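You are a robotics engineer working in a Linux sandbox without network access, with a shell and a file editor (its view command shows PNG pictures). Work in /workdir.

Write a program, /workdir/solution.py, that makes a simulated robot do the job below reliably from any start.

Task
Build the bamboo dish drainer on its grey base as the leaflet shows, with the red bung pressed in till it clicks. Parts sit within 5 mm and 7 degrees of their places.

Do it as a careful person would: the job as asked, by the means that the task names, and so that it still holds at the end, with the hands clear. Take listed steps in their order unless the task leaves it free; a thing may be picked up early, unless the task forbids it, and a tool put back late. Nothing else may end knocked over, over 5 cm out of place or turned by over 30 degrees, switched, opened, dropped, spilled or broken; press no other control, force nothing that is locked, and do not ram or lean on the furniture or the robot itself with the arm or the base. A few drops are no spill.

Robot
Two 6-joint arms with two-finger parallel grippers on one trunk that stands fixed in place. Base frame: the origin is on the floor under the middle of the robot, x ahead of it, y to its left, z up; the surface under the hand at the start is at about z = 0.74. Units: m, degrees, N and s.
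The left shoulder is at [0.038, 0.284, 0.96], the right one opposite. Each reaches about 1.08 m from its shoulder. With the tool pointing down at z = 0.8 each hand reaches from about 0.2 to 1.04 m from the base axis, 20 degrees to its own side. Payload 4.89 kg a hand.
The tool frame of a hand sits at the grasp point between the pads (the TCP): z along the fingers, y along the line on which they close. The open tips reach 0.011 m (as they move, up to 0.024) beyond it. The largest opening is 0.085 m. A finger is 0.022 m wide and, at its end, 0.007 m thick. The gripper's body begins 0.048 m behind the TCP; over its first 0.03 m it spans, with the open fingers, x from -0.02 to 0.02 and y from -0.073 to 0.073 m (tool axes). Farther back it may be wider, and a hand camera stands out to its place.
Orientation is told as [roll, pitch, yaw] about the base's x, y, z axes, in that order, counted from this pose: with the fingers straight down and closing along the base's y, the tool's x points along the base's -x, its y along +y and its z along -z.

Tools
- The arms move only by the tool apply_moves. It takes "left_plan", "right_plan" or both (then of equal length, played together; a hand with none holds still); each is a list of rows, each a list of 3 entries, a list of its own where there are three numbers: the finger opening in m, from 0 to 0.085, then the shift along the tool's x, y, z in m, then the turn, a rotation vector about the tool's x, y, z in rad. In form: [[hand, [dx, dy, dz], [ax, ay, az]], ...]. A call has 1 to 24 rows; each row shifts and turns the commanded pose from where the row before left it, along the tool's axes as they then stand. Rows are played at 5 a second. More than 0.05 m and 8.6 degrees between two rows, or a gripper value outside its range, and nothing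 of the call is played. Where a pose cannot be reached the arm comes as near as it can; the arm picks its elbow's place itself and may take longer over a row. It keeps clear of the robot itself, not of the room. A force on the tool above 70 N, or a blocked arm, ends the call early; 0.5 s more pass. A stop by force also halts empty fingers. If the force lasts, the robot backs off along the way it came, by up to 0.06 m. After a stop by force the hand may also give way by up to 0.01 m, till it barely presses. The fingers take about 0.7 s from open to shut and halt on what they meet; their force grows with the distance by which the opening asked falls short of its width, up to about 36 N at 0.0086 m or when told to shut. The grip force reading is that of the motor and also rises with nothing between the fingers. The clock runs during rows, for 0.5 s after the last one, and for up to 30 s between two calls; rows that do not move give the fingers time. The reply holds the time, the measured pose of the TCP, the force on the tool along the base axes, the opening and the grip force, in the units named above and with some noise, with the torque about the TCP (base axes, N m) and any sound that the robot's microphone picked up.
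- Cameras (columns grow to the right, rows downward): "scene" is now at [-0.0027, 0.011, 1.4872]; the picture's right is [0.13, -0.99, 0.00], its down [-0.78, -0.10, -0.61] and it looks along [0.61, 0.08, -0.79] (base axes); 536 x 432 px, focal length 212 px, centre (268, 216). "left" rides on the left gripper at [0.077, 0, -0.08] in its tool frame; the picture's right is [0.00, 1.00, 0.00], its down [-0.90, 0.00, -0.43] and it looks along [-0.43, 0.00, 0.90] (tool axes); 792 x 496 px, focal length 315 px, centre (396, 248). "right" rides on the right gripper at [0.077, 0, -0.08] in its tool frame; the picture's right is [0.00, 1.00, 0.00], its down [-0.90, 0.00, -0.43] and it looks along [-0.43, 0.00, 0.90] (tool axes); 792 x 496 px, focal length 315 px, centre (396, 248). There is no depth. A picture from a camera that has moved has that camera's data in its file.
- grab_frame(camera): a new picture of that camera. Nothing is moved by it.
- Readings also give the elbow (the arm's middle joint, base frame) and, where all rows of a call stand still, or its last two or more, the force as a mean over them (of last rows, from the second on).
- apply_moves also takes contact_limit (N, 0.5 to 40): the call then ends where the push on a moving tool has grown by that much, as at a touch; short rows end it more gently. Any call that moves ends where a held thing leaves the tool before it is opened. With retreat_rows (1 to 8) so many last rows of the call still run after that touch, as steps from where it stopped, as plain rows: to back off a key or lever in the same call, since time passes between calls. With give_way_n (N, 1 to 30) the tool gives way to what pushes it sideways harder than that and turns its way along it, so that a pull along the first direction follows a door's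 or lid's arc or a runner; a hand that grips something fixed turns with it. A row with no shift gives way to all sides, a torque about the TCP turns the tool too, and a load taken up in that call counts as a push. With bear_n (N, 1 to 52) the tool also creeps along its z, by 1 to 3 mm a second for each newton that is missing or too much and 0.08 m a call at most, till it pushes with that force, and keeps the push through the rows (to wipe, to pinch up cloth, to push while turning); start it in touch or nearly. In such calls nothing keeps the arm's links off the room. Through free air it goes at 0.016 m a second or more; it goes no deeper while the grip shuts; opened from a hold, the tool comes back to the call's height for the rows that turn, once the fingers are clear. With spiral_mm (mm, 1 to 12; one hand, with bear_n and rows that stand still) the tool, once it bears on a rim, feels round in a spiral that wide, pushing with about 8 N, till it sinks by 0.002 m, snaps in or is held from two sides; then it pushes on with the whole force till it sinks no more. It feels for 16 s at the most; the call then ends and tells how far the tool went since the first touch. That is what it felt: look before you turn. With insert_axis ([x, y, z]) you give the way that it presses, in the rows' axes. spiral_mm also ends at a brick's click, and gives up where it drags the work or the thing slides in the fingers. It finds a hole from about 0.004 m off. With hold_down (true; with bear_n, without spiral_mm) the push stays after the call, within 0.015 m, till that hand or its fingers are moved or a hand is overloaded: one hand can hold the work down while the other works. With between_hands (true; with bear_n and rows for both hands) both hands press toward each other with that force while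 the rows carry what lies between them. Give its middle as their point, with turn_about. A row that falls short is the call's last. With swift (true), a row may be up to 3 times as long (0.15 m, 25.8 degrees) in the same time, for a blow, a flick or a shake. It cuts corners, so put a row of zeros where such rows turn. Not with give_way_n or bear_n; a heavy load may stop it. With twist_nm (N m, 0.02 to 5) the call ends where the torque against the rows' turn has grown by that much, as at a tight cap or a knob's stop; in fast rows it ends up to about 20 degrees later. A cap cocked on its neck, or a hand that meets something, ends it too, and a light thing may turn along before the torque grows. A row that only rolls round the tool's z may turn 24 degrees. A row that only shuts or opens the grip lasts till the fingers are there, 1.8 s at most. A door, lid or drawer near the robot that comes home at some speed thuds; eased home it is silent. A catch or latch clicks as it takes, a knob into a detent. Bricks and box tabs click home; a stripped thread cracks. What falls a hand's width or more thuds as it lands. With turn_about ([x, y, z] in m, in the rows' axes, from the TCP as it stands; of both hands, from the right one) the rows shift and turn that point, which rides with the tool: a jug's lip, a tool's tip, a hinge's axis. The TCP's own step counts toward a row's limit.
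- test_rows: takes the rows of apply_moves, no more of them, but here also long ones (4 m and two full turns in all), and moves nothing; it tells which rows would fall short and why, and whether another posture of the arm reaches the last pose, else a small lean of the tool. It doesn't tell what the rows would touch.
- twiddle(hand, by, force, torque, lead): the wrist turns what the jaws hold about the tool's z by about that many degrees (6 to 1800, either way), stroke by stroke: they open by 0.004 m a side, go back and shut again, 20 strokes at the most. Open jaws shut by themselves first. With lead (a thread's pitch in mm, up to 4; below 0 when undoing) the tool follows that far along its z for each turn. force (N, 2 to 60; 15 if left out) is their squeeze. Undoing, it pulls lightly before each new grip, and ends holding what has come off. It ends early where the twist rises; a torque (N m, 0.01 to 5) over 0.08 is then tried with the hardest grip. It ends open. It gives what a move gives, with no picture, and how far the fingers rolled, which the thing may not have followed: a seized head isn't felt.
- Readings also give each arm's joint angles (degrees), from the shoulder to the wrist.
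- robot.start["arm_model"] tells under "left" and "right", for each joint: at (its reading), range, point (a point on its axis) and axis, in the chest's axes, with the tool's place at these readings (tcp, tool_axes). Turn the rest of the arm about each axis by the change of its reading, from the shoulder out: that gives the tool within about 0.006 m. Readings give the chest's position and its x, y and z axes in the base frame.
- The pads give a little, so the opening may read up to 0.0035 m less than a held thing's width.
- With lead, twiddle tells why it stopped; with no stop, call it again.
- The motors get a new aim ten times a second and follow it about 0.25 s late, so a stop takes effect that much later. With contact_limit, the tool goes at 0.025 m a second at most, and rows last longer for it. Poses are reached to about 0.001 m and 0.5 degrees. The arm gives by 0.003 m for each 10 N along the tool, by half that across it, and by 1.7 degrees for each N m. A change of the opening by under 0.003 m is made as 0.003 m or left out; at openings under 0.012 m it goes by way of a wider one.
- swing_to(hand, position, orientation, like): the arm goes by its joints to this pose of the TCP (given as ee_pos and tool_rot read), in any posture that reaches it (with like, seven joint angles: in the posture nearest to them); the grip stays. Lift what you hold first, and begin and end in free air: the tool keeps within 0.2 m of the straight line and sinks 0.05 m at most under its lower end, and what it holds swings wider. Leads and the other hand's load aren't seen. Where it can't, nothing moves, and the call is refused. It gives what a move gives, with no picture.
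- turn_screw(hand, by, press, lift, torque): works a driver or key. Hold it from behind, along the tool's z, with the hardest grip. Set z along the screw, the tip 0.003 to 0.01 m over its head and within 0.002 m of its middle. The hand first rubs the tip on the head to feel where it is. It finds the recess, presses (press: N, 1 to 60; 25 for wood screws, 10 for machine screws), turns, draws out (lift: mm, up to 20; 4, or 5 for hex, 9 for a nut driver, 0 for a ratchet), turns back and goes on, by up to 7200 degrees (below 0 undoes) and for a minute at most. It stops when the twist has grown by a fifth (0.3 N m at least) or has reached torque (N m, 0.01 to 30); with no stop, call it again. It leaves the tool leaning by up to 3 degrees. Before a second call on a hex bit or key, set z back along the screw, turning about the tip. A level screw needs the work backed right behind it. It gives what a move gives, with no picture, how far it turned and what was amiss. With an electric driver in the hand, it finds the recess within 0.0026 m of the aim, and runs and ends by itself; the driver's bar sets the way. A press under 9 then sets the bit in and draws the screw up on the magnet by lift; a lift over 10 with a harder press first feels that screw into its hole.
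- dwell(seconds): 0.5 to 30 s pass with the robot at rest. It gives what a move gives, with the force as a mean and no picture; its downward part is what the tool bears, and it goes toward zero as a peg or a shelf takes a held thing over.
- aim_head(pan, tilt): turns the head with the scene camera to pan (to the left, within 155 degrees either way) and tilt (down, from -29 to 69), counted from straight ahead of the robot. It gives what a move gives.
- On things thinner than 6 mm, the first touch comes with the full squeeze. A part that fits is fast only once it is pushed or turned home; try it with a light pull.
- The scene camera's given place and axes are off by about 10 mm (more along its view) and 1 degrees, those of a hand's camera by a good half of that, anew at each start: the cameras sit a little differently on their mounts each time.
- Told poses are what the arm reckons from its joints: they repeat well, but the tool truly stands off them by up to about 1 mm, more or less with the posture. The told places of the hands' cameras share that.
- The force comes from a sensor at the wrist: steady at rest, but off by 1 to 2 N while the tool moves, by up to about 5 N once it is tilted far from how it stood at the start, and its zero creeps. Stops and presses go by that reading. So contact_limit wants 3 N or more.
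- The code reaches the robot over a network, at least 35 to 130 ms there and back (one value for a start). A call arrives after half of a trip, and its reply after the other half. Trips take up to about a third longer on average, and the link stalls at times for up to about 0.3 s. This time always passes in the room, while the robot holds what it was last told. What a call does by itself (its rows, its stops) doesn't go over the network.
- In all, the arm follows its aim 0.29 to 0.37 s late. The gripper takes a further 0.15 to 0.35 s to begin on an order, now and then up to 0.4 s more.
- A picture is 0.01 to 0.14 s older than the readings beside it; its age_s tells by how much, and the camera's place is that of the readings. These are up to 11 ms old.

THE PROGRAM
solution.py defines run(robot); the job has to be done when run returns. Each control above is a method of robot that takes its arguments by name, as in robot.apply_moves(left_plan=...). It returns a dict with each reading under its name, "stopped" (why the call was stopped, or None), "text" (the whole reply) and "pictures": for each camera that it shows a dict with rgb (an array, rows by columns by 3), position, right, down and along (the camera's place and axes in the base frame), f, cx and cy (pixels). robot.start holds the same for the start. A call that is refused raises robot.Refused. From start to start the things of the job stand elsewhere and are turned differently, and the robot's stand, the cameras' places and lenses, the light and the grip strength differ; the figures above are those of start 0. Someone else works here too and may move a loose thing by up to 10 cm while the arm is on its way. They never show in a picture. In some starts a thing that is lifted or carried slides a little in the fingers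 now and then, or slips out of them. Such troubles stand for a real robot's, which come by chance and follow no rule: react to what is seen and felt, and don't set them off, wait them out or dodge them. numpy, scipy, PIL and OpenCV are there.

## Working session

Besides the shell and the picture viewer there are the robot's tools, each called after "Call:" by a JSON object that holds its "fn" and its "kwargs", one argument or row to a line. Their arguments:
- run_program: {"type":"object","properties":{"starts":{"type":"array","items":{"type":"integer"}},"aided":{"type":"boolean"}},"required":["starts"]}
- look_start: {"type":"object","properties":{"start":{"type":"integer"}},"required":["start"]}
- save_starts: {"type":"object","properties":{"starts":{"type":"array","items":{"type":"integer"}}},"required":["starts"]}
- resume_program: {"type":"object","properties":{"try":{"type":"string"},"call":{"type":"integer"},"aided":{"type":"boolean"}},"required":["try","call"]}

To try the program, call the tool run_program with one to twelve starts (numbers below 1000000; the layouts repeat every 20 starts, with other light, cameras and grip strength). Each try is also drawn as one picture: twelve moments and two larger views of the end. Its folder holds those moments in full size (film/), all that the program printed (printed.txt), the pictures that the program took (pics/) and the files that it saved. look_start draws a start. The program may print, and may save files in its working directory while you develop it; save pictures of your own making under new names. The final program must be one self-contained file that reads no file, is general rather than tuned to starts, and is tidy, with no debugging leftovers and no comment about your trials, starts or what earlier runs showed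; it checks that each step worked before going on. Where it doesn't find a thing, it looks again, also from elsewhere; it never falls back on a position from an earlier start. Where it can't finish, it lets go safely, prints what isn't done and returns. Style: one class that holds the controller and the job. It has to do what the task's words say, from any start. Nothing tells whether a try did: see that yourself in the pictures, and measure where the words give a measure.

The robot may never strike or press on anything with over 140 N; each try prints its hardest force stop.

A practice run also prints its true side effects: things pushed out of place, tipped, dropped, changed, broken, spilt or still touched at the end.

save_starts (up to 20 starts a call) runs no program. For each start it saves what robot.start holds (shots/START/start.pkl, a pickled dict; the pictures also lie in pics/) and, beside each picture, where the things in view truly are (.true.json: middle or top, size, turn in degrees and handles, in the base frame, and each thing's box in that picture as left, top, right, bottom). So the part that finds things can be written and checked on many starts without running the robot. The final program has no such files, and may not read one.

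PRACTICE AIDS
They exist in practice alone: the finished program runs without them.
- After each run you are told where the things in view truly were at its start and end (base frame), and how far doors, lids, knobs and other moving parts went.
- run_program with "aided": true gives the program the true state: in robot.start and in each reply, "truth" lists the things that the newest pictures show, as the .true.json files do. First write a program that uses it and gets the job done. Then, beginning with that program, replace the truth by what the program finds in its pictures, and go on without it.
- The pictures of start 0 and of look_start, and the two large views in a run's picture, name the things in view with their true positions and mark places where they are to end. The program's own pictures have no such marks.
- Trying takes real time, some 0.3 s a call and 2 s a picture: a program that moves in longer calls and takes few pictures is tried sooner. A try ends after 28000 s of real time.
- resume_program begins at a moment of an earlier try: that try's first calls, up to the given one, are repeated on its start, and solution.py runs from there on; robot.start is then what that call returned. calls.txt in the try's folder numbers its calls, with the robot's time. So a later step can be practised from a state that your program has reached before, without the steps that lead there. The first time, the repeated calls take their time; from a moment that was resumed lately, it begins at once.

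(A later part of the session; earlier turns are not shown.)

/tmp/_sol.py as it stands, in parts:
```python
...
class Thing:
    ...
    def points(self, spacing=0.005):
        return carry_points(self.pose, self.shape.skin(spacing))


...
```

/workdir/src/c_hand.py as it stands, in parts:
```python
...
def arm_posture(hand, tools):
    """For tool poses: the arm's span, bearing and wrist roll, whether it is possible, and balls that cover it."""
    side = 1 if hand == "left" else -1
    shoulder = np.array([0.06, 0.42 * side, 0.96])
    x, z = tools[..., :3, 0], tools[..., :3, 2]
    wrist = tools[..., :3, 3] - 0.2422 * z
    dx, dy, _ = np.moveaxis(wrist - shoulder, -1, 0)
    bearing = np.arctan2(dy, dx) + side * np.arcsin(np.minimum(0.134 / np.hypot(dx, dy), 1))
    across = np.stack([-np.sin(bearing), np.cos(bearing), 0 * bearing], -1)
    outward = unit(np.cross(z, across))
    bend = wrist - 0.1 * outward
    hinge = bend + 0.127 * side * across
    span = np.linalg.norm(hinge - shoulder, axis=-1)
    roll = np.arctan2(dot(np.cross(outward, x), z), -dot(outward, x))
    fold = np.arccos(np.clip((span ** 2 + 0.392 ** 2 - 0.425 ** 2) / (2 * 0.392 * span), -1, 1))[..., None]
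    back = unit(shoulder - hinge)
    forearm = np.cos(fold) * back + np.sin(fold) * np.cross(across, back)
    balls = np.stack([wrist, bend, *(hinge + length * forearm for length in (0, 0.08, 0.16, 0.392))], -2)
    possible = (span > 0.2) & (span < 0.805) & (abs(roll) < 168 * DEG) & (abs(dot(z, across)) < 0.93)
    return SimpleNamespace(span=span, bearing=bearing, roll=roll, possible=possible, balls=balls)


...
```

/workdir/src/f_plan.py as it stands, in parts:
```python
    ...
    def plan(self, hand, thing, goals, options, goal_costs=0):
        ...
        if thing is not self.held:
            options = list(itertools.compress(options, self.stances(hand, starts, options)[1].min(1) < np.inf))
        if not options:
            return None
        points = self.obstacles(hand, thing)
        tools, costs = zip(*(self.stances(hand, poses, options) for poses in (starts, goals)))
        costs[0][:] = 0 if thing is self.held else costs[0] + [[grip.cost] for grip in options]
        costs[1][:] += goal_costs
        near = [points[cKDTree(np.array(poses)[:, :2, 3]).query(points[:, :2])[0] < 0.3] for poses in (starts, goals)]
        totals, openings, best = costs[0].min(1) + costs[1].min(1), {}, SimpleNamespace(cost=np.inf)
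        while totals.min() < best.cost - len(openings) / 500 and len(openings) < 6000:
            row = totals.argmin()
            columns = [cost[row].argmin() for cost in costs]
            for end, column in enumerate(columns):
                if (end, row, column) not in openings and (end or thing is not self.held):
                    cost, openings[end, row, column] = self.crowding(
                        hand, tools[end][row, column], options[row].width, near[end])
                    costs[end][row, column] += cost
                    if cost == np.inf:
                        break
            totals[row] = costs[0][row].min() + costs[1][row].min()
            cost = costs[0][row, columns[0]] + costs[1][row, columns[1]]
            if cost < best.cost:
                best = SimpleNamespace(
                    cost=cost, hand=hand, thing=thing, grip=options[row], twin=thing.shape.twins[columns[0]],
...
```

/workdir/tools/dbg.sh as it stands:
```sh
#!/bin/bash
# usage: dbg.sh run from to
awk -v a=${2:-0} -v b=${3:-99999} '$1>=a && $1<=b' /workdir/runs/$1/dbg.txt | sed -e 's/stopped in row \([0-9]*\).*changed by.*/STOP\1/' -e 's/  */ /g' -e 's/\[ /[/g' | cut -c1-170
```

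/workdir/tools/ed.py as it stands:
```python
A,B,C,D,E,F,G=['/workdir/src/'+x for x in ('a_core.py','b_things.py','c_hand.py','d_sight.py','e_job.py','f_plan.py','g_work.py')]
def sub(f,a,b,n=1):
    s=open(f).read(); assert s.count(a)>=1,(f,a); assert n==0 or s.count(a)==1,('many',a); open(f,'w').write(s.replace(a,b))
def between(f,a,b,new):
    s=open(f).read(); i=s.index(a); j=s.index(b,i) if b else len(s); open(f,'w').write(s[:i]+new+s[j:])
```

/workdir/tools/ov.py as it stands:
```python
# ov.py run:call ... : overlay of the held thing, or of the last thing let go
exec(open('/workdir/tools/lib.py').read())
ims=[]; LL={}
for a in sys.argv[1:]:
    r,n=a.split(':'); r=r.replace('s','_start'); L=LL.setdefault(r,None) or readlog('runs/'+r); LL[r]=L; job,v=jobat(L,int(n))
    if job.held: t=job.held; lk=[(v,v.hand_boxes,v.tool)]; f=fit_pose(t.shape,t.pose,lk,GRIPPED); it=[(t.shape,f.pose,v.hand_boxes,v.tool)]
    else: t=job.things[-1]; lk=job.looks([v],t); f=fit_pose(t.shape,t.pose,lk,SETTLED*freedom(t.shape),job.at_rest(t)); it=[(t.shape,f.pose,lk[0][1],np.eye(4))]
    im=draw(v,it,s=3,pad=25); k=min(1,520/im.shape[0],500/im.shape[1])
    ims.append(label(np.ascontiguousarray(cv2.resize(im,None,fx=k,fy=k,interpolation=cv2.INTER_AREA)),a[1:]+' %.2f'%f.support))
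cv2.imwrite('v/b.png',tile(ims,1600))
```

View /workdir/v/b.png

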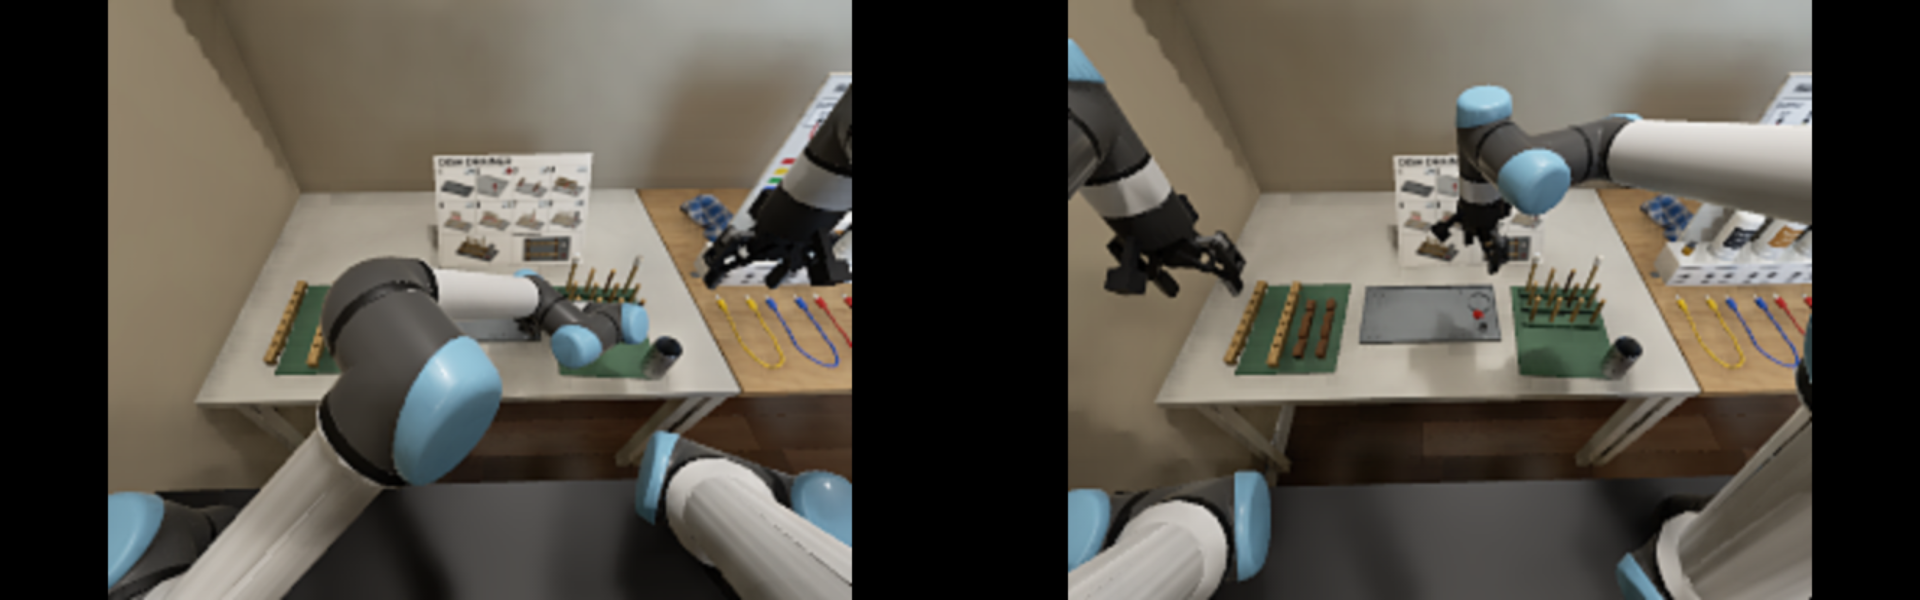

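```bash
cd /workdir && python3 - <<'E'
exec(open('tools/ed.py').read())
sub(F,"""        near = [points[cKDTree(np.array(poses)[:, :2, 3]).query(points[:, :2])[0] < 0.3] for poses in (starts, goals)]
""","")
sub(F,"options[row].width, near[end])","options[row].width, points)")
sub(C,"balls = np.stack([wrist, bend, *(hinge + length * forearm for length in (0, 0.08, 0.16, 0.392))], -2)",
      "along = (hinge + length * forearm for length in (0, 0.08, 0.16, 0.27, 0.392))\n    balls = np.stack([wrist, bend, (bend + hinge) / 2, *along], -2)")
E
tools/dbg.sh 014_start104 176 200 | cut -c1-150; echo; tools/dbg.sh 014_start105 272 372 | grep -v "review \(base\|rack\|rail\|foot\|bung\)" | cut -c1-150;  python3 tools/ov.py 014s104:185 014s104:189 014s105:330 014s105:334 014s105:338 014s105:342 014s101:273
```

```text
 178 460.5 review peg 0.89 0.77 83 [0.01 -0.52 -0.31 -0.17 0.08 0. ]
 178 460.5 plan far peg 2 right c0.0 w12 open [26, 26] at [563.17 -294.67 798.83] | lean 0 roll 6 | lean 0 roll 28
 180 465.3 review peg 1.00 1.00 85 [-0.47 -0.06 -0.01 0.2 0.5 -0. ]
 185 475.9 grip peg 0.85 0.73 69 [-0.32 -0.03 -0.4 0.01 -0.2 0. ]
 185 475.9 review rail 1.00 1.00 214 [0. -0.07 0.01 -0.03 0.01 -0. ]
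 185 475.9 aim [0. 0. 0.]
 186 480.6 press 7 [0.21 -0.38 -0.2 0.27 -0.04 0.02] [0.4, 0.4, 2.2] STOP15
 189 484.1 review peg 0.69 0.18 83 [0.75 0.22 -0.15 -0.59 0.2 -0. ]
 189 484.1 TROUBLE the far peg 2 doesn't sit in its place
 196 497.9 review base 0.91 0.87 2285 [0.11 -0.02 0. 0. -0. 0.01]
 196 497.9 review mat 0.91 0.74 724 [0.12 0.01 0. -0. -0. 0.03]
 196 497.9 review foot 0.98 0.95 391 [0.25 -0.02 -0.17 0.02 0.11 0.06]
 196 497.9 review foot 0.97 0.90 326 [-0.05 0.02 -0.23 -0.03 -0.1 0.03]
 196 497.9 review rail 0.94 0.87 1052 [-0.08 0.03 0.16 0. -0.04 -0.04]
 196 497.9 review rail 1.00 0.99 1130 [0.21 -0.04 0.38 0.05 -0.01 -0.04]
 196 497.9 review peg 0.90 0.69 246 [-0.02 0.24 -0.05 0.24 0.04 -0. ]
 196 497.9 peg 0.88 249 [623.35 92.12 809.78][-0. -0. 1.] right
 196 497.9 plan far peg 3 right c0.0 w12 open [26, 26] at [563.56 -344.36 798.78] | lean 0 roll -6 | lean 0 roll 30
 198 504.4 review peg 0.98 0.95 85 [-0.25 0.01 0.05 0.18 0.31 -0. ]

 273 651.2 grip peg 0.84 0.72 72 [-0.11 0. -0.24 0.13 -0.39 0. ]
 273 651.2 aim [0. 0. 0.]
 274 655.8 press 7 [0.24 0.44 0.38 0.33 -0.19 -0.02] [0.3, 0.8, 0.9] STOP15
 277 659.0 review peg 0.92 0.77 82 [0.26 -0.22 0.13 -0.09 0.2 -0. ]
 277 659.0 plan near peg 4 right c0.0 w12 open [26, 26] at [690.27 -134.49 810.16] | lean 0 roll 39 | lean 0 roll 24
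 279 663.0 review peg 0.88 0.26 80 [8.09 -22.4 -1.13 7.31 0.39 -0.06]
 280 666.2 TROUBLE STOP2
 287 679.8 review peg 0.57 0.38 164 [13.74 -18.78 0.38 4.99 3.87 0.26]
 287 679.8 review peg 0.94 0.76 195 [8.75 5.59 0.73 5.57 1.51 0.01]
 287 679.8 review post 0.67 0.14 293 [3.38 1.88 -0.4 4.89 0.1 -0.04]
 287 679.8 review post 0.77 0.40 388 [15.88 3.99 1.19 7.43 2.06 -0.02]
 287 679.8 rack 0.71 1469 [607.59 -250.23 740.16][-0. -0. 1.] right
 287 679.8 peg 0.91 250 [717.18 -279.24 797.5 ][0.01 -0.09 1. ] right
 287 679.8 post 0.87 253 [717.09 -325.09 821.06][-0. 0.01 1. ] right
 287 679.8 plan near peg 4 right c0.3 w12 open [26, 26] at [714.71 -227.76 797.75] | lean 6 roll 58 | lean 0 roll 9
 289 686.2 review peg 1.00 1.00 82 [-0.36 0.16 0.09 -0.48 0.22 0.03]
 294 697.0 grip peg 0.84 0.74 71 [-0.6 0.01 -0.57 0.06 -0.1 0. ]
 294 697.0 aim [0. 0. 0.]
 295 701.6 press 7 [0.31 0.32 -0.91 0.13 -0.14 -0.15] [0.3, 0.7, 1.4] STOP15
 298 704.8 review peg 0.99 0.98 82 [0.09 -0.24 -0.01 0.28 0. -0. ]
 298 704.8 plan near peg 5 right c0.1 w12 open [26, 26] at [717.18 -279.24 797.5 ] | lean 5 roll -70 | lean 0 roll 26
 300 710.9 review peg 1.00 1.00 83 [-0.24 0.61 0.11 0.43 0.58 0.03]
 303 716.5 SAB peg -0.07 [87.25 -386.12 77.55]
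 305 721.0 TROUBLE the peg has left the fingers
 312 731.8 review post 0.86 0.53 288 [-0.13 0.52 0.05 -0.15 0.05 0.01]
 312 731.8 review post 0.89 0.75 314 [-1.03 2.21 -0.08 0.19 0.13 0. ]
 312 731.8 peg 0.98 221 [718.82 -276.02 797.94][0.08 -0.1 0.99] right
 312 731.8 plan near peg 5 right c0.3 w12 open [26, 26] at [718.82 -276.02 797.94] | lean 7 roll 70 | lean 0 roll 26
 319 745.5 grip peg 0.86 0.77 70 [0.14 0.17 -0.59 -0.09 0.84 0. ]
 319 745.5 aim [0. 0. 0.]
 320 750.1 press 7 [0.51 0.24 -0.65 0.15 -0.07 -0.15] [0.1, 1.8, 0.8] STOP15
 323 753.5 review peg 0.94 0.89 82 [0.05 -0.42 -0.07 0.27 0.13 -0. ]
 323 753.5 plan far post right c0.1 w17 open [31, 31] at [713.74 -179.3 814.22] | lean 8 roll -7 | lean 0 roll 2
 325 758.7 review post 0.86 0.28 97 [0.37 -0.63 0. -0.05 0.48 0.04]
 330 767.8 grip post 0.85 0.22 122 [-0.56 -0.06 -3.31 0.05 -0.96 0. ]
 330 767.8 aim [0. 0. 0.]
 331 771.8 press 7 [0.87 0.01 10.07 -0.01 0.07 -0.34] [0.4, 0.9, -0.2] STOP12
 332 774.1 press 10 [0.87 0.21 9.97 -0.01 0.07 -0.34] [0.7, 0.7, 0.7] STOP8
 334 777.0 grip post 0.84 0.34 122 [0.58 0.08 -3.07 -0.08 0.64 -0. ]
 334 777.0 aim [-0.25 0. 0. ]
 335 781.6 press 7 [0.46 0.4 12.74 -0.19 0.13 -0.23] [0.6, 0.8, 0.4] STOP12
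 336 783.7 press 10 [0.36 0.6 12.74 -0.19 0.13 -0.23] [0.5, 0.7, 1.4] STOP8
 338 785.4 grip post 0.84 0.53 122 [0.37 0.05 -0.18 -0.04 0.47 0. ]
 338 785.4 aim [-0.25 -0.25 0. ]
 339 788.7 press 7 [-0.43 -0.42 13.21 0.15 -0.17 -0.16] [0.8, 0.4, 0.9] STOP11
 340 790.8 press 10 [0.37 0.18 13.01 0.2 -0.26 -0.16] [0.7, 0.6, 0.9] STOP8
 342 793.1 grip post 0.92 0.81 122 [0.48 0.02 -1.71 -0.03 0.99 0. ]
 342 793.1 aim [-0.5 -0.25 0. ]
 343 796.9 press 7 [-0.39 -0.52 14.92 -0.24 0.16 -0.11] [0.3, 0.4, 0.6] STOP10
 344 798.9 press 10 [-0.09 -0.32 14.82 -0.24 0.16 -0.11] [0.7, 0.8, 0.4] STOP7
 346 800.8 grip post 0.88 0.76 122 [0.37 0.01 -0.1 -0.03 0.37 0. ]
 346 800.8 aim [-0.75 0.25 0. ]
 347 804.2 press 7 [-0.96 0.37 14.92 0.16 0.12 -0.07] [0.4, 0.5, 0.6] STOP10
 348 806.2 press 10 [-0.46 0.67 14.82 0.13 -0.02 -0.07] [0.8, 1.1, 1.4] STOP7
 350 809.0 grip post 0.91 0.62 122 [0.72 -0.01 -0.9 -0.04 0.08 0. ]
 350 809.0 aim [-0.75 -0.75 0. ]
 351 813.2 press 7 [-0.82 -0.47 15.6 0.12 0.07 -0.05] [0.4, 1.1, 0.8] STOP10
 352 815.2 press 10 [-0.52 -0.27 15.6 0.12 0.07 -0.05] [0.3, 0.9, 0.2] STOP7
 354 816.9 grip post 0.85 0.69 122 [0.43 0. 0.19 0.01 0.6 -0. ]
 354 816.9 aim [0.5 -1. 0. ]
 355 820.0 press 7 [-0.19 -1.36 15.7 -0.11 0.06 -0.04] [0.5, 0.8, 0.2] STOP10
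 356 822.0 press 10 [0.31 -0.86 15.6 -0.11 0.06 -0.04] [0.7, 0.7, 0.6] STOP7
 357 824.4 TROUBLE the far post doesn't go in
 359 826.5 grip post 0.97 0.84 122 [0.36 -0.02 0.13 0.02 0.59 -0. ]
 365 837.6 review peg 0.90 0.76 153 [-0.66 1.04 -0.15 0.07 -0.04 -0. ]
 365 837.6 review peg 0.92 0.81 164 [-0.72 1.29 -0. -0.09 -0.76 -0. ]
 365 837.6 review peg 0.84 0.74 116 [-0.38 1.14 -0.06 0.04 0.56 0. ]
 365 837.6 review peg 0.88 0.70 118 [-0.1 0.92 -0.15 0.18 -0.77 0. ]
 365 837.6 review peg 0.79 0.30 190 [0.93 1.55 -0.42 0.76 -1.35 -0. ]
 365 837.6 review peg 0.85 0.74 164 [-0.59 0.74 -0.13 0.12 0.01 0. ]
 365 837.6 review peg 0.93 0.91 164 [0.04 1.03 -0.19 0.35 0.08 0. ]
 365 837.6 review peg 0.91 0.80 181 [-0.13 1.17 0.04 0.39 -0.49 0. ]
 365 837.6 review peg 0.81 0.53 199 [-0.82 -0.53 -0.17 0.58 -0.41 -0. ]
 365 837.6 review peg 0.80 0.56 211 [-0.55 -0.42 -0.13 0.33 -0.35 -0. ]
 365 837.6 plan far post right c0.2 w17 open [0, 31] at [2.57 0.08 67.71] | lean 5 roll 75 | lean 3 roll 32
 367 841.7 grip post 0.85 0.73 122 [0.29 -0. -0.07 0.11 0.16 -0.01]
 367 841.7 aim [0. 0. 0.]
 368 846.3 press 7 [0.51 0.25 -0.59 -0.18 -0.06 0.22] [0.4, 0.7, 0.8] STOP15
 371 849.5 review post 0.83 0.66 102 [0.51 -0.27 -0.03 -0.17 0.15 -0. ]
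 371 849.5 plan near post right c0.0 w17 open [31, 31] at [716.06 -322.87 823.05] | lean 0 roll 7 | lean 0 roll -2
```

View /workdir/v/b.png

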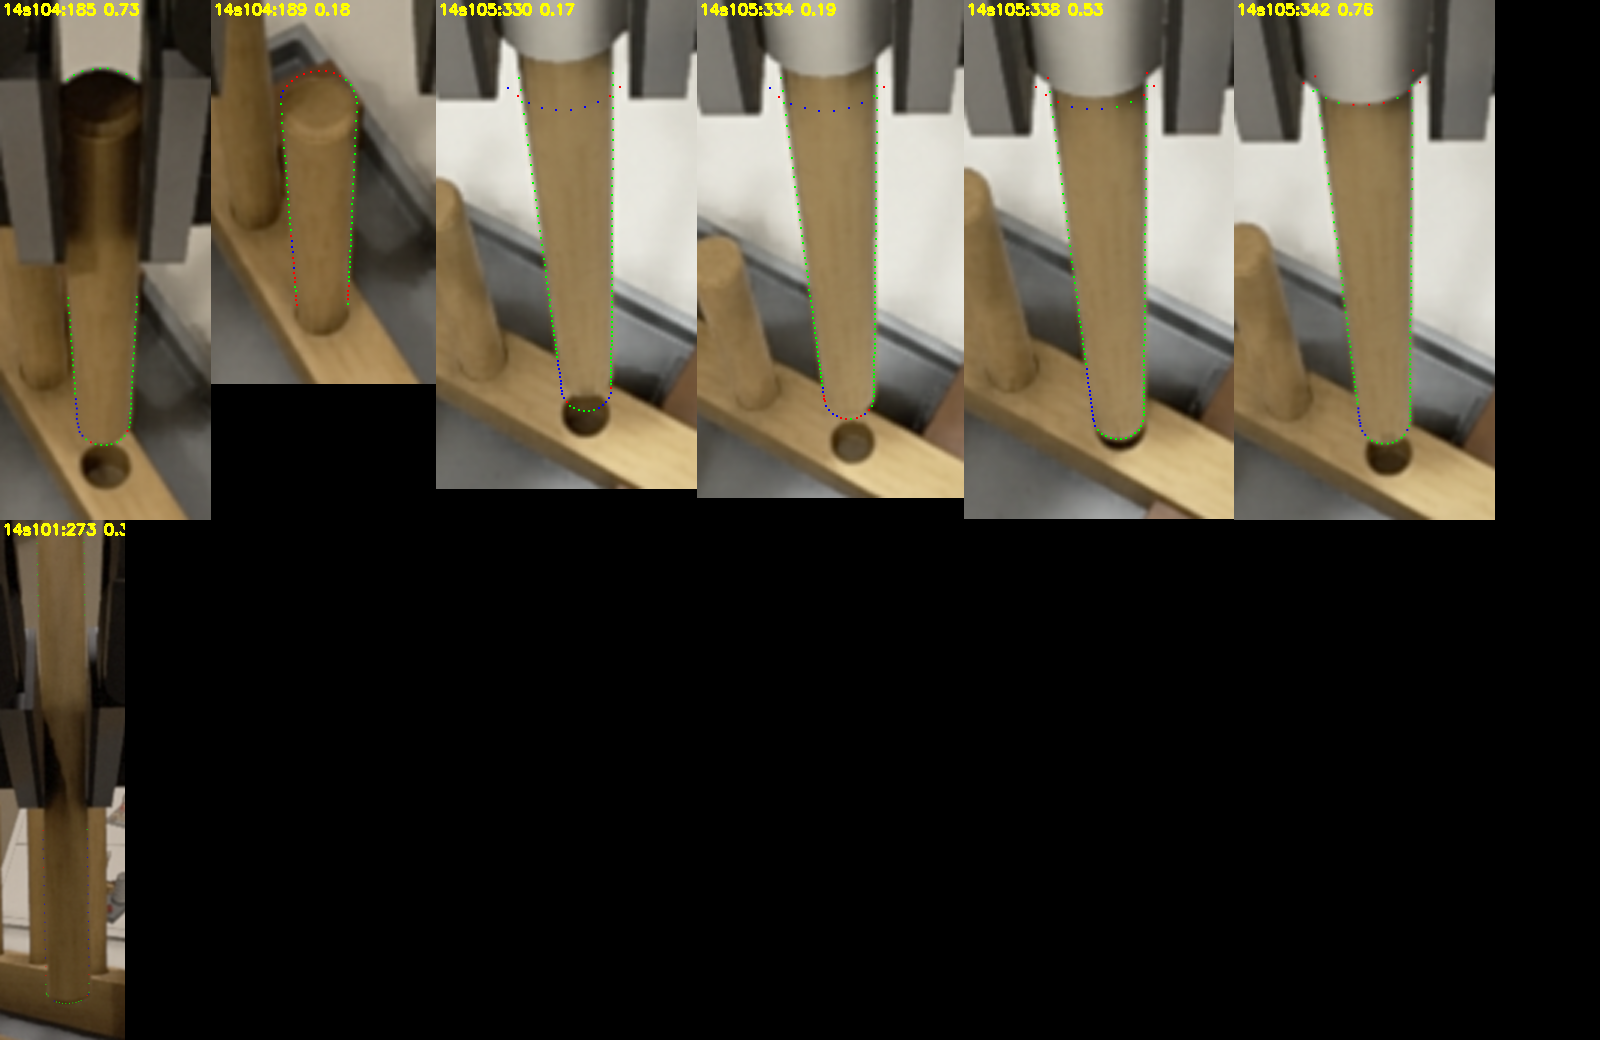

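```bash
cd /workdir && ls && wc -l src/* && cat tools/mk.sh && cat src/a_core.py src/b_things.py
```

```text
pics
runs
shots
solution.py
src
start0
tools
v
  280 src/a_core.py
   88 src/b_things.py
  163 src/c_hand.py
  287 src/d_sight.py
  402 src/e_job.py
  198 src/f_plan.py
  215 src/g_work.py
 1633 total
#!/bin/bash
cd /workdir; cat src/[a-y]_*.py "$@" > solution.py; python3 -c "import ast;ast.parse(open('solution.py').read())"; wc -l solution.py
"""Builds the bamboo dish drainer: bung, feet, rails, pegs, posts and cup, in the leaflet's order.

The hand cameras are calibrated on the tray and on their own fingers. Parts are found by colour,
fitted edge by edge to models, gripped where a height map leaves room, and set in by touch.
Shapes are given in mm; all else is in m and rad. Poses are 4 x 4 matrices.
"""
import collections
import contextlib
import functools
import itertools
from types import SimpleNamespace

import cv2
import numpy as np
from scipy.linalg import eigvalsh
from scipy.spatial import cKDTree
from scipy.spatial.transform import Rotation

MM = 1e-3
DEG = np.pi / 180
EX, EY, EZ = np.eye(3)
CORNERS = np.array(list(itertools.product((-1.0, 1.0), repeat=3)))
HANDS = ("left", "right")
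OTHER = dict(zip(HANDS, HANDS[::-1]))
TOOL_DOWN = np.diag([-1.0, 1.0, -1.0])
PARKED = {"left": (0.36, 0.33, 1.10), "right": (0.36, -0.40, 1.10)}
FULL_OPEN = 0.085
BENCH_HEIGHT = 0.74
AMPLE_ROOM = 0.02
RANDOM = np.random.default_rng(0)


# ---------------------------------------------------------------- geometry

def unit(v):
    return v / (np.linalg.norm(v, axis=-1, keepdims=True) + 1e-12)


def dot(a, b):
    return np.einsum("...i,...i", a, b)


def turn(vector):
    return Rotation.from_rotvec(vector).as_matrix()


def turn_vector(rot):
    return Rotation.from_matrix(rot).as_rotvec()


def turn_between(a, b):
    """The least turn that takes the unit vector a to b."""
    axis = np.cross(a, b)
    sine = np.linalg.norm(axis)
    if sine < 1e-9:
        axis = np.cross(a, EX if abs(a[0]) < 0.9 else EY)
    return turn(unit(axis) * np.arctan2(sine, a @ b))


def angle_between(a, b):
    return np.arccos(np.clip(dot(a, b), -1, 1))


def wrap(angle):
    return (angle + np.pi) % (2 * np.pi) - np.pi


def make_pose(rot=np.eye(3), pos=(0, 0, 0)):
    """One pose, or a stack of them from stacked turns and positions."""
    pose = np.zeros(np.broadcast_shapes(np.shape(rot)[:-2], np.shape(pos)[:-1]) + (4, 4))
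    pose[..., :3, :3], pose[..., :3, 3], pose[..., 3, 3] = rot, pos, 1
    return pose


invert = np.linalg.inv


def carry_points(pose, points):
    offset = pose[:3, 3] if pose.ndim == 2 else pose[:, None, :3, 3]
    return np.asarray(points) @ pose[..., :3, :3].swapaxes(-1, -2) + offset


def shifted(pose, offset):
    return make_pose(pose[..., :3, :3], pose[..., :3, 3] + offset)


def nudged(pose, offset):
    """The pose, shifted and turned in place along and about the outer axes."""
    return make_pose(turn(offset[..., 3:]) @ pose[:3, :3], pose[:3, 3] + offset[..., :3])


def twist_pose(twist):
    return make_pose(turn(twist[3:]), twist[:3])


def pose_offset(pose, origin):
    return np.r_[pose[:3, 3] - origin[:3, 3], turn_vector(pose[:3, :3] @ origin[:3, :3].T)]


def heading(pose):
    return np.arctan2(pose[1, 0], pose[0, 0])


def midpoints(half, spacing):
    count = max(1, round(2 * half / spacing))
    return ((np.arange(count) + 0.5) / count * 2 - 1) * half


def box(x, y, z, adds=True):
    """A box over the ranges x, y and z, added to a shape or cut from it."""
    low, high = np.array([x, y, z], float).T * MM
    return SimpleNamespace(adds=adds, is_round=False, centre=(low + high) / 2, half=abs(high - low) / 2)


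def cylinder(diameter, z, at=(0, 0), adds=True, top=None):
    """An upright cylinder over the range z, or a cone that narrows to the diameter top."""
    r = diameter / 2
    solid = box((at[0] - r, at[0] + r), (at[1] - r, at[1] + r), z, adds)
    slope = (diameter - (top or diameter)) / 2 / (z[1] - z[0])
    solid.is_round, solid.radius = True, lambda height: r * MM - slope * (height + solid.half[2])
    return solid


class Shape:
    """A solid of boxes and cylinders, with the points of its edges and of its skin."""

    def __init__(self, name, colour, solids, spacing, rolls=(0,), holds=(), cap=np.inf, bevel=0):
        """It can rest tipped over by each of rolls (degrees), the first being upright.

        Each of holds is a roll and a yaw that face the hand, the point to grip, the width there and a cost.
        Above the height cap it is white. Its ridges are cut back by bevel.
        """
        self.name, self.colour, self.solids, self.spacing, self.holds = name, colour, solids, spacing * MM, holds
        self.cap, self.bevel = cap * MM, bevel * MM
        self.is_round = solids[0].is_round
        self.tipping_axis = EY if self.is_round else EX
        self.rests = [turn(roll * DEG * self.tipping_axis) for roll in rolls]
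        self.twins = make_pose(turn(np.outer(np.arange(0, 360, 15 if self.is_round else 180) * DEG, EZ)))
        if len(solids) == 1 and self.is_round:
            self.twins = np.vstack([self.twins, self.twins @ make_pose(turn(np.pi * EX))])
        self.bounds = [(solid.centre, solid.half) for solid in solids if solid.adds]
        self.low = np.min([centre - half for centre, half in self.bounds], 0)
        self.high = np.max([centre + half for centre, half in self.bounds], 0)
        self.edges = self._find_edges()
        self._skins = {}

    def contains(self, points, grow=0.0):
        inside = np.zeros(points.shape[:-1], bool)
        for solid in self.solids:
            x, y, z = np.moveaxis(points - solid.centre, -1, 0)
            more = grow if solid.adds else -grow
            if solid.is_round:
                within = x ** 2 + y ** 2 < (solid.radius(z) + more) ** 2
            else:
                within = (abs(x) < solid.half[0] + more) & (abs(y) < solid.half[1] + more)
            within &= abs(z) < solid.half[2] + more
            inside = inside | within if solid.adds else inside & ~within
        return inside

    def _find_edges(self):
        """Edge points, the ways into the two faces that meet there, and whether it is a ridge."""
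        found = []
        for solid in self.solids:
            centre, half = solid.centre, solid.half
            if solid.is_round:
                angles = midpoints(np.pi, min(self.spacing / half[0], 0.2))
                radial = np.outer(np.cos(angles), EX) + np.outer(np.sin(angles), EY)
                for z in (-half[2], half[2]):
                    found.append((centre + radial * solid.radius(z) + z * EZ, radial, EZ, not solid.adds))
                continue
            for k, s, t in itertools.product(range(3), (-1, 1), (-1, 1)):
                along, a, b = np.roll(np.eye(3), -k, axis=0)
                steps = midpoints(half[k], self.spacing)
                found.append((centre + (s * a + t * b) * half + np.outer(steps, along), a, b, False))
        points = np.vstack([f[0] for f in found])
        a, b = (np.vstack([np.broadcast_to(f[k], f[0].shape) for f in found]) for k in (1, 2))
        bore = np.concatenate([np.full(len(f[0]), f[3]) for f in found])
        signs = np.array([(1, 1), (1, -1), (-1, 1), (-1, -1)])
        filled = np.stack([self.contains(points + 0.1 * MM * (s * a + t * b)) for s, t in signs], 1)
        ridge = filled.sum(1) == 1
        keep = ridge | ((filled.sum(1) == 3) & ~(bore & (self.colour == "wood")))
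        odd = signs[np.where(ridge, filled.argmax(1), filled.argmin(1))]
        return points[keep], (a * odd[:, :1])[keep], (b * odd[:, 1:])[keep], ridge[keep], bore[keep]

    def skin(self, spacing):
        """Points all over the surface."""
        if spacing not in self._skins:
            found = []
            for solid in self.solids:
                grids = [np.linspace(-h, h, int(2 * h / spacing) + 2) for h in solid.half]
                for k in (2,) if solid.is_round else range(3):
                    axes = [g[[0, -1]] if i == k else g for i, g in enumerate(grids)]
                    found.append(solid.centre + np.stack(np.meshgrid(*axes), -1).reshape(-1, 3))
                if solid.is_round:
                    angle, z = np.meshgrid(midpoints(np.pi, min(spacing / solid.half[0], 0.8)), grids[2])
                    wall = np.stack([np.cos(angle) * solid.radius(z), np.sin(angle) * solid.radius(z), z], -1)
                    found.append(solid.centre + wall.reshape(-1, 3))
            points = np.vstack(found)
            around = self.contains(points[:, None] + 1e-5 * CORNERS)
            self._skins[spacing] = points[around.any(1) & ~around.all(1)]
        return self._skins[spacing]

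    def boxes(self, pose):
        return [(pose @ make_pose(pos=centre), half) for centre, half in self.bounds]

    def aligned(self, target, pose):
        """The target pose, turned within the shape's symmetry to be as like the other pose as can be."""
        twins = target @ self.twins
        nearest = twins[np.einsum("nij,ij->n", twins[:, :3, :3], pose[:3, :3]).argmax()]
        if not self.is_round:
            return nearest
        return make_pose(turn_between(pose[:3, 2], nearest[:3, 2]) @ pose[:3, :3], nearest[:3, 3])

    def on_ground(self, rot):
        """Its pose when it is turned so and touches level ground at height zero."""
        return make_pose(rot, -(self.skin(0.002) @ rot[2]).min() * EZ)

    def probes(self, rest):
        """Points inside it and just beside it when it rests so."""
        points = self.skin(0.004) @ rest.T
        low, high = points.min(0), points.max(0)
        margin = 0.008 + 0.04 * (high - low).min(where=(True, True, False), initial=1)
        cloud = RANDOM.uniform(low - margin * (EX + EY), high + margin * (EX + EY), (6000, 3)) @ rest
        near = [np.any([(abs(cloud - centre) < half + grow).all(1) for centre, half in self.bounds], 0)
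                for grow in (-MM, 0.4 * margin, margin)]
        white = cloud[:, 2] > self.cap
        return cloud[near[0] & ~white][:60], cloud[near[2] & (white | ~near[1])][:80]

    def outline(self, eye, up):
        """The edges seen from eye: points, directions, the side with more of a cue, and that cue.

        The cue is 0 for none, 1 for brightness and 2 for a warm colour. Level faces are taken to
        be brighter than upright ones. The grey tray's outer wall mirrors the bench, so only its top counts.
        """
        points, a, b, ridge, bore = self.edges
        sight = unit(eye - points)
        outward = np.where(ridge, -1.0, 1.0)[:, None]
        normal_a, normal_b = outward * b, outward * a
        sees_a, sees_b = dot(normal_a, sight) > 0.02, dot(normal_b, sight) > 0.02
        crease = (dot(normal_a, sight) > 0.15) & (dot(normal_b, sight) > 0.15) & (self.bevel == 0)
        contour = ridge & (sees_a != sees_b)
        lit_a, lit_b = normal_a @ up, normal_b @ up
        inward = np.where(sees_a[:, None], a, b)
        side = np.where(crease[:, None], np.where((lit_a > lit_b)[:, None], a, b), inward)
        cue = np.where(crease, abs(lit_a - lit_b) > 0.5, 0)
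        if self.colour in ("red", "wood"):
            cue = np.where(contour, np.where(bore, 1, 2), cue * (self.colour == "wood"))
        elif self.colour == "grey":
            upright = np.where(sees_a, lit_a, lit_b) < 0.5
            side = np.where((contour & upright)[:, None], -side, side)
            contour &= upright | (bore & (dot(a, sight) > 0))
            outer = (abs(points) > self.high - MM)[:, :2].any(1)
            crease = np.where(outer, points[:, 2] > self.high[2] - 0.1 * MM, crease)
            contour &= ~outer
            side = np.where(outer[:, None], -(a + b) * (1, 1, 0), side)
            cue = np.where(outer, 2, np.where(contour, 1, cue))
        else:
            cue = 0 * cue
        keep = crease | contour
        sheer = contour & (abs(dot(a, sight)) > abs(dot(b, sight)))
        points = points + self.bevel * np.where(sheer[:, None], a, b) * (points[:, 2:] < self.cap)
        found = [(points[keep], np.cross(a, b)[keep], side[keep], cue[keep])]
        for solid in self.solids:
            x, y, z = eye - solid.centre
            if not (solid.adds and solid.is_round) or np.hypot(x, y) < 1.5 * abs(solid.radius(z)):
                continue
            heights = midpoints(solid.half[2], self.spacing)[:, None]
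            for sign in (-1, 1):
                angle = np.arctan2(y, x) + sign * np.arccos(solid.radius(z) / np.hypot(x, y))
                radial = np.array([np.cos(angle), np.sin(angle), 0])
                line = solid.centre + radial * solid.radius(heights) + heights * EZ
                line = line[self.contains(line - 0.1 * MM * radial) & ~self.contains(line + 0.1 * MM * radial)]
                ones = np.ones((len(line), 1))
                cue = {"grey": 1, "steel": 0}.get(self.colour, 2)
                found.append((line, ones * EZ, ones * radial * (1 if cue == 1 else -1), np.full(len(line), cue)))
        points, along, side, cue = (np.concatenate(column) for column in zip(*found))
        steps = 0.8 * MM * 1.35 ** np.arange(17)
        rays = points[:, None] + unit(eye - points)[:, None] * steps[:, None]
        seen = ~self.contains(rays, -0.1 * MM - self.bevel).any(1) & (points[:, 2] < self.cap + 8 * MM)
        return points[seen], along[seen], side[seen], np.where(points[:, 2] < self.cap, cue, 0)[seen]


# ---------------------------------------------------------------- the things on the bench

FOOT_YS, RAIL_XS, RAIL_Y = (140, -70), (42, -42), 35
HOLES = (80, 48, 16, -16, -48, -80)
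RING, SOCKET = (29.8, -130.7), (-49.9, -132.8)


def bar_holds(width, height, offsets):
    """Grips just under each long face of a bar, at these distances from its middle."""
    faces = ((0, (0, height / 2 - 4), width), (180, (0, 4 - height / 2), width),
             (90, (4 - width / 2, 0), height), (-90, (width / 2 - 4, 0), height))
    return [(roll, 0, (x, *point), across, abs(x) / 25) for roll, point, across in faces for x in offsets]


def round_holds(*spots):
    """Grips across the axis of a round shape, each at a height, with the width there and a cost."""
    return [(0, 0, (0, 0, z), width, cost) for z, width, cost in spots]


TRAY = Shape("base", "grey", [
    box((-89.7, 89.7), (-174.6, 174.6), (0, 15.5)), box((-85, 85), (-170, 170), (6, 15.5), False),
    *(box((s * 59.2, s * 76.7), (y + t * 10, y + t * 13.2), (6, 14))
      for y in FOOT_YS for s in (-1, 1) for t in (-1, 1)),
    cylinder(63.6, (6, 15.4), RING), cylinder(57.6, (6, 15.4), RING, False),
    cylinder(25.4, (6, 14.5), SOCKET), cylinder(18.5, (6, 14.5), SOCKET, False)], 2.5)
MAT = Shape("mat", "green", [box((-137, 137), (-114.5, 114.5), (0, 7.5))], 4)
RACK = Shape("rack", "green", [
    box((-137, 137), (-114.5, 114.5), (0, 7.5)),
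    *(box((x - 13, x + 13), (-94.5, 94.5), (7.5, 23.5)) for x in (10, 58, 106))], 4)
BUNG = Shape("bung", "red", [
    cylinder(16.2, (-8, -7), top=17.6), cylinder(17.6, (-7, 0)), cylinder(25.7, (0, 3.2)),
    cylinder(13.4, (3.2, 16.9)), cylinder(13.4, (16.9, 18.2), top=11.1)], 1.2,
    (0, 65, 113, 180), round_holds((10.5, 13.6, 0), (1.5, 25.7, 3)))
FOOT = Shape("foot", "wood", [
    box((-83.7, 83.7), (-8.9, 8.9), (-12, 12)),
    *(box((x - 10.5, x + 10.5), (-8.9, 8.9), (2, 12), False) for x in RAIL_XS)], 2,
    (0, 90, 180), bar_holds(18, 24, (0, -18, 18)) + [(0, 90, (0, y, 8.5), 63, 3) for y in (-5, 0, 5)])
RAIL = Shape("rail", "wood", [
    box((-124.6, 124.6), (-10, 10), (-13, 13)),
    *(box((y - RAIL_Y - 9.5, y - RAIL_Y + 9.5), (-10, 10), (-13, -4), False) for y in FOOT_YS),
    *(cylinder(12.8, (-3, 13), (x, 0), False) for x in HOLES)], 2,
    (0, 90, 180), bar_holds(20, 26, (0, -32, 32, -75, 75)))
PEG = Shape("peg", "wood", [cylinder(11.9, (-50, 50))], 2.5,
            (0, 90), round_holds((38, 12, 0), (22, 12, 1), (0, 12, 2)), bevel=1.3)
POST = Shape("post", "wood", [cylinder(11.9, (-74.2, 50.5)), cylinder(17, (50.5, 74.2))], 2.5,
             (0, 89), round_holds((63, 17, 0), (28, 12, 1), (-10, 12, 2)), cap=50, bevel=1.3)
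CUP = Shape("cup", "steel", [cylinder(55.5, (-47.5, 47.5)), cylinder(53.5, (-45.5, 47.5), adds=False)], 2.5,
            (0, 90), round_holds((36, 55.5, 0), (10, 55.5, 1), (-36, 55.5, 3)))
STOCK = {TRAY: 1, RACK: 1, MAT: 1, RAIL: 2, FOOT: 2, POST: 2, PEG: 10, CUP: 1, BUNG: 1}
FLAT = {TRAY: 6 * MM, RACK: 8.8 * MM, MAT: 8 * MM}
JOINTS = {RAIL: (FOOT, np.outer(RAIL_XS, EX) * MM), PEG: (RAIL, np.outer(HOLES, EX) * MM)}
JOINTS[POST] = JOINTS[PEG]


def freedom(shape):
    """How readily a resting shape shifts and turns, along and about x, y and z."""
    tilt = 0.01 if shape in FLAT else 4 if shape.is_round else 1
    return np.array([1, 1, min(tilt, 1), tilt, tilt, 1])


def make_place(name, shape, pos, depth, yaw=0):
    """Where a part belongs in the tray's frame, and how deep it sinks in there."""
    return SimpleNamespace(name=name, shape=shape, depth=depth * MM,
                           pose=make_pose(turn(yaw * DEG * EZ), np.multiply(pos, MM)))


SIDES = tuple(zip(("far", "near"), RAIL_XS))
PLACES = [
    make_place("bung", BUNG, (*SOCKET, 14.5), 8),
    *(make_place(f"foot {k + 1}", FOOT, (0, y, 18), 9.5) for k, y in enumerate(FOOT_YS)),
    *(make_place(f"{side} rail", RAIL, (x, RAIL_Y, 23), 11, 90) for side, x in SIDES),
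    *(make_place(f"{side} peg {k + 1}", PEG, (x, RAIL_Y + y, 70), 16)
      for side, x in SIDES for k, y in enumerate(HOLES[:-1])),
    *(make_place(f"{side} post", POST, (x, RAIL_Y + HOLES[-1], 94.2), 16) for side, x in SIDES),
    make_place("cup", CUP, (*RING, 53.5), 9.5)]
ACROSS_FEET = make_pose(turn(90 * DEG * EZ), np.array([0, RAIL_Y, 30]) * MM)

# The work keeps to this stretch of the bench (tray's frame). The fence stands for the leaflet behind it,
# the wall on its left and the filter unit on the next bench.
AREA_X, AREA_Y = (-0.235, 0.17), (-0.6, 0.6)
ARM_LIMIT = 0.549
FENCE = np.vstack([
    [(0.17 + 0.3 * z, y, z) for y in np.arange(-0.32, 0.3, 0.01) for z in np.arange(0, 0.29, 0.01)],
    [(x, 0.615, z) for x in np.arange(-0.3, 0.4, 0.015) for z in np.arange(0, 0.5, 0.015)],
    [(x + 0.15 * z, y - min(0.15 * z, 0.035), z) for z in np.arange(0, 0.52, 0.015) for d in np.arange(0, 0.2, 0.015)
     for x, y in ((0.07 + d, -0.65), (0.07, -0.65 - d))]])
```

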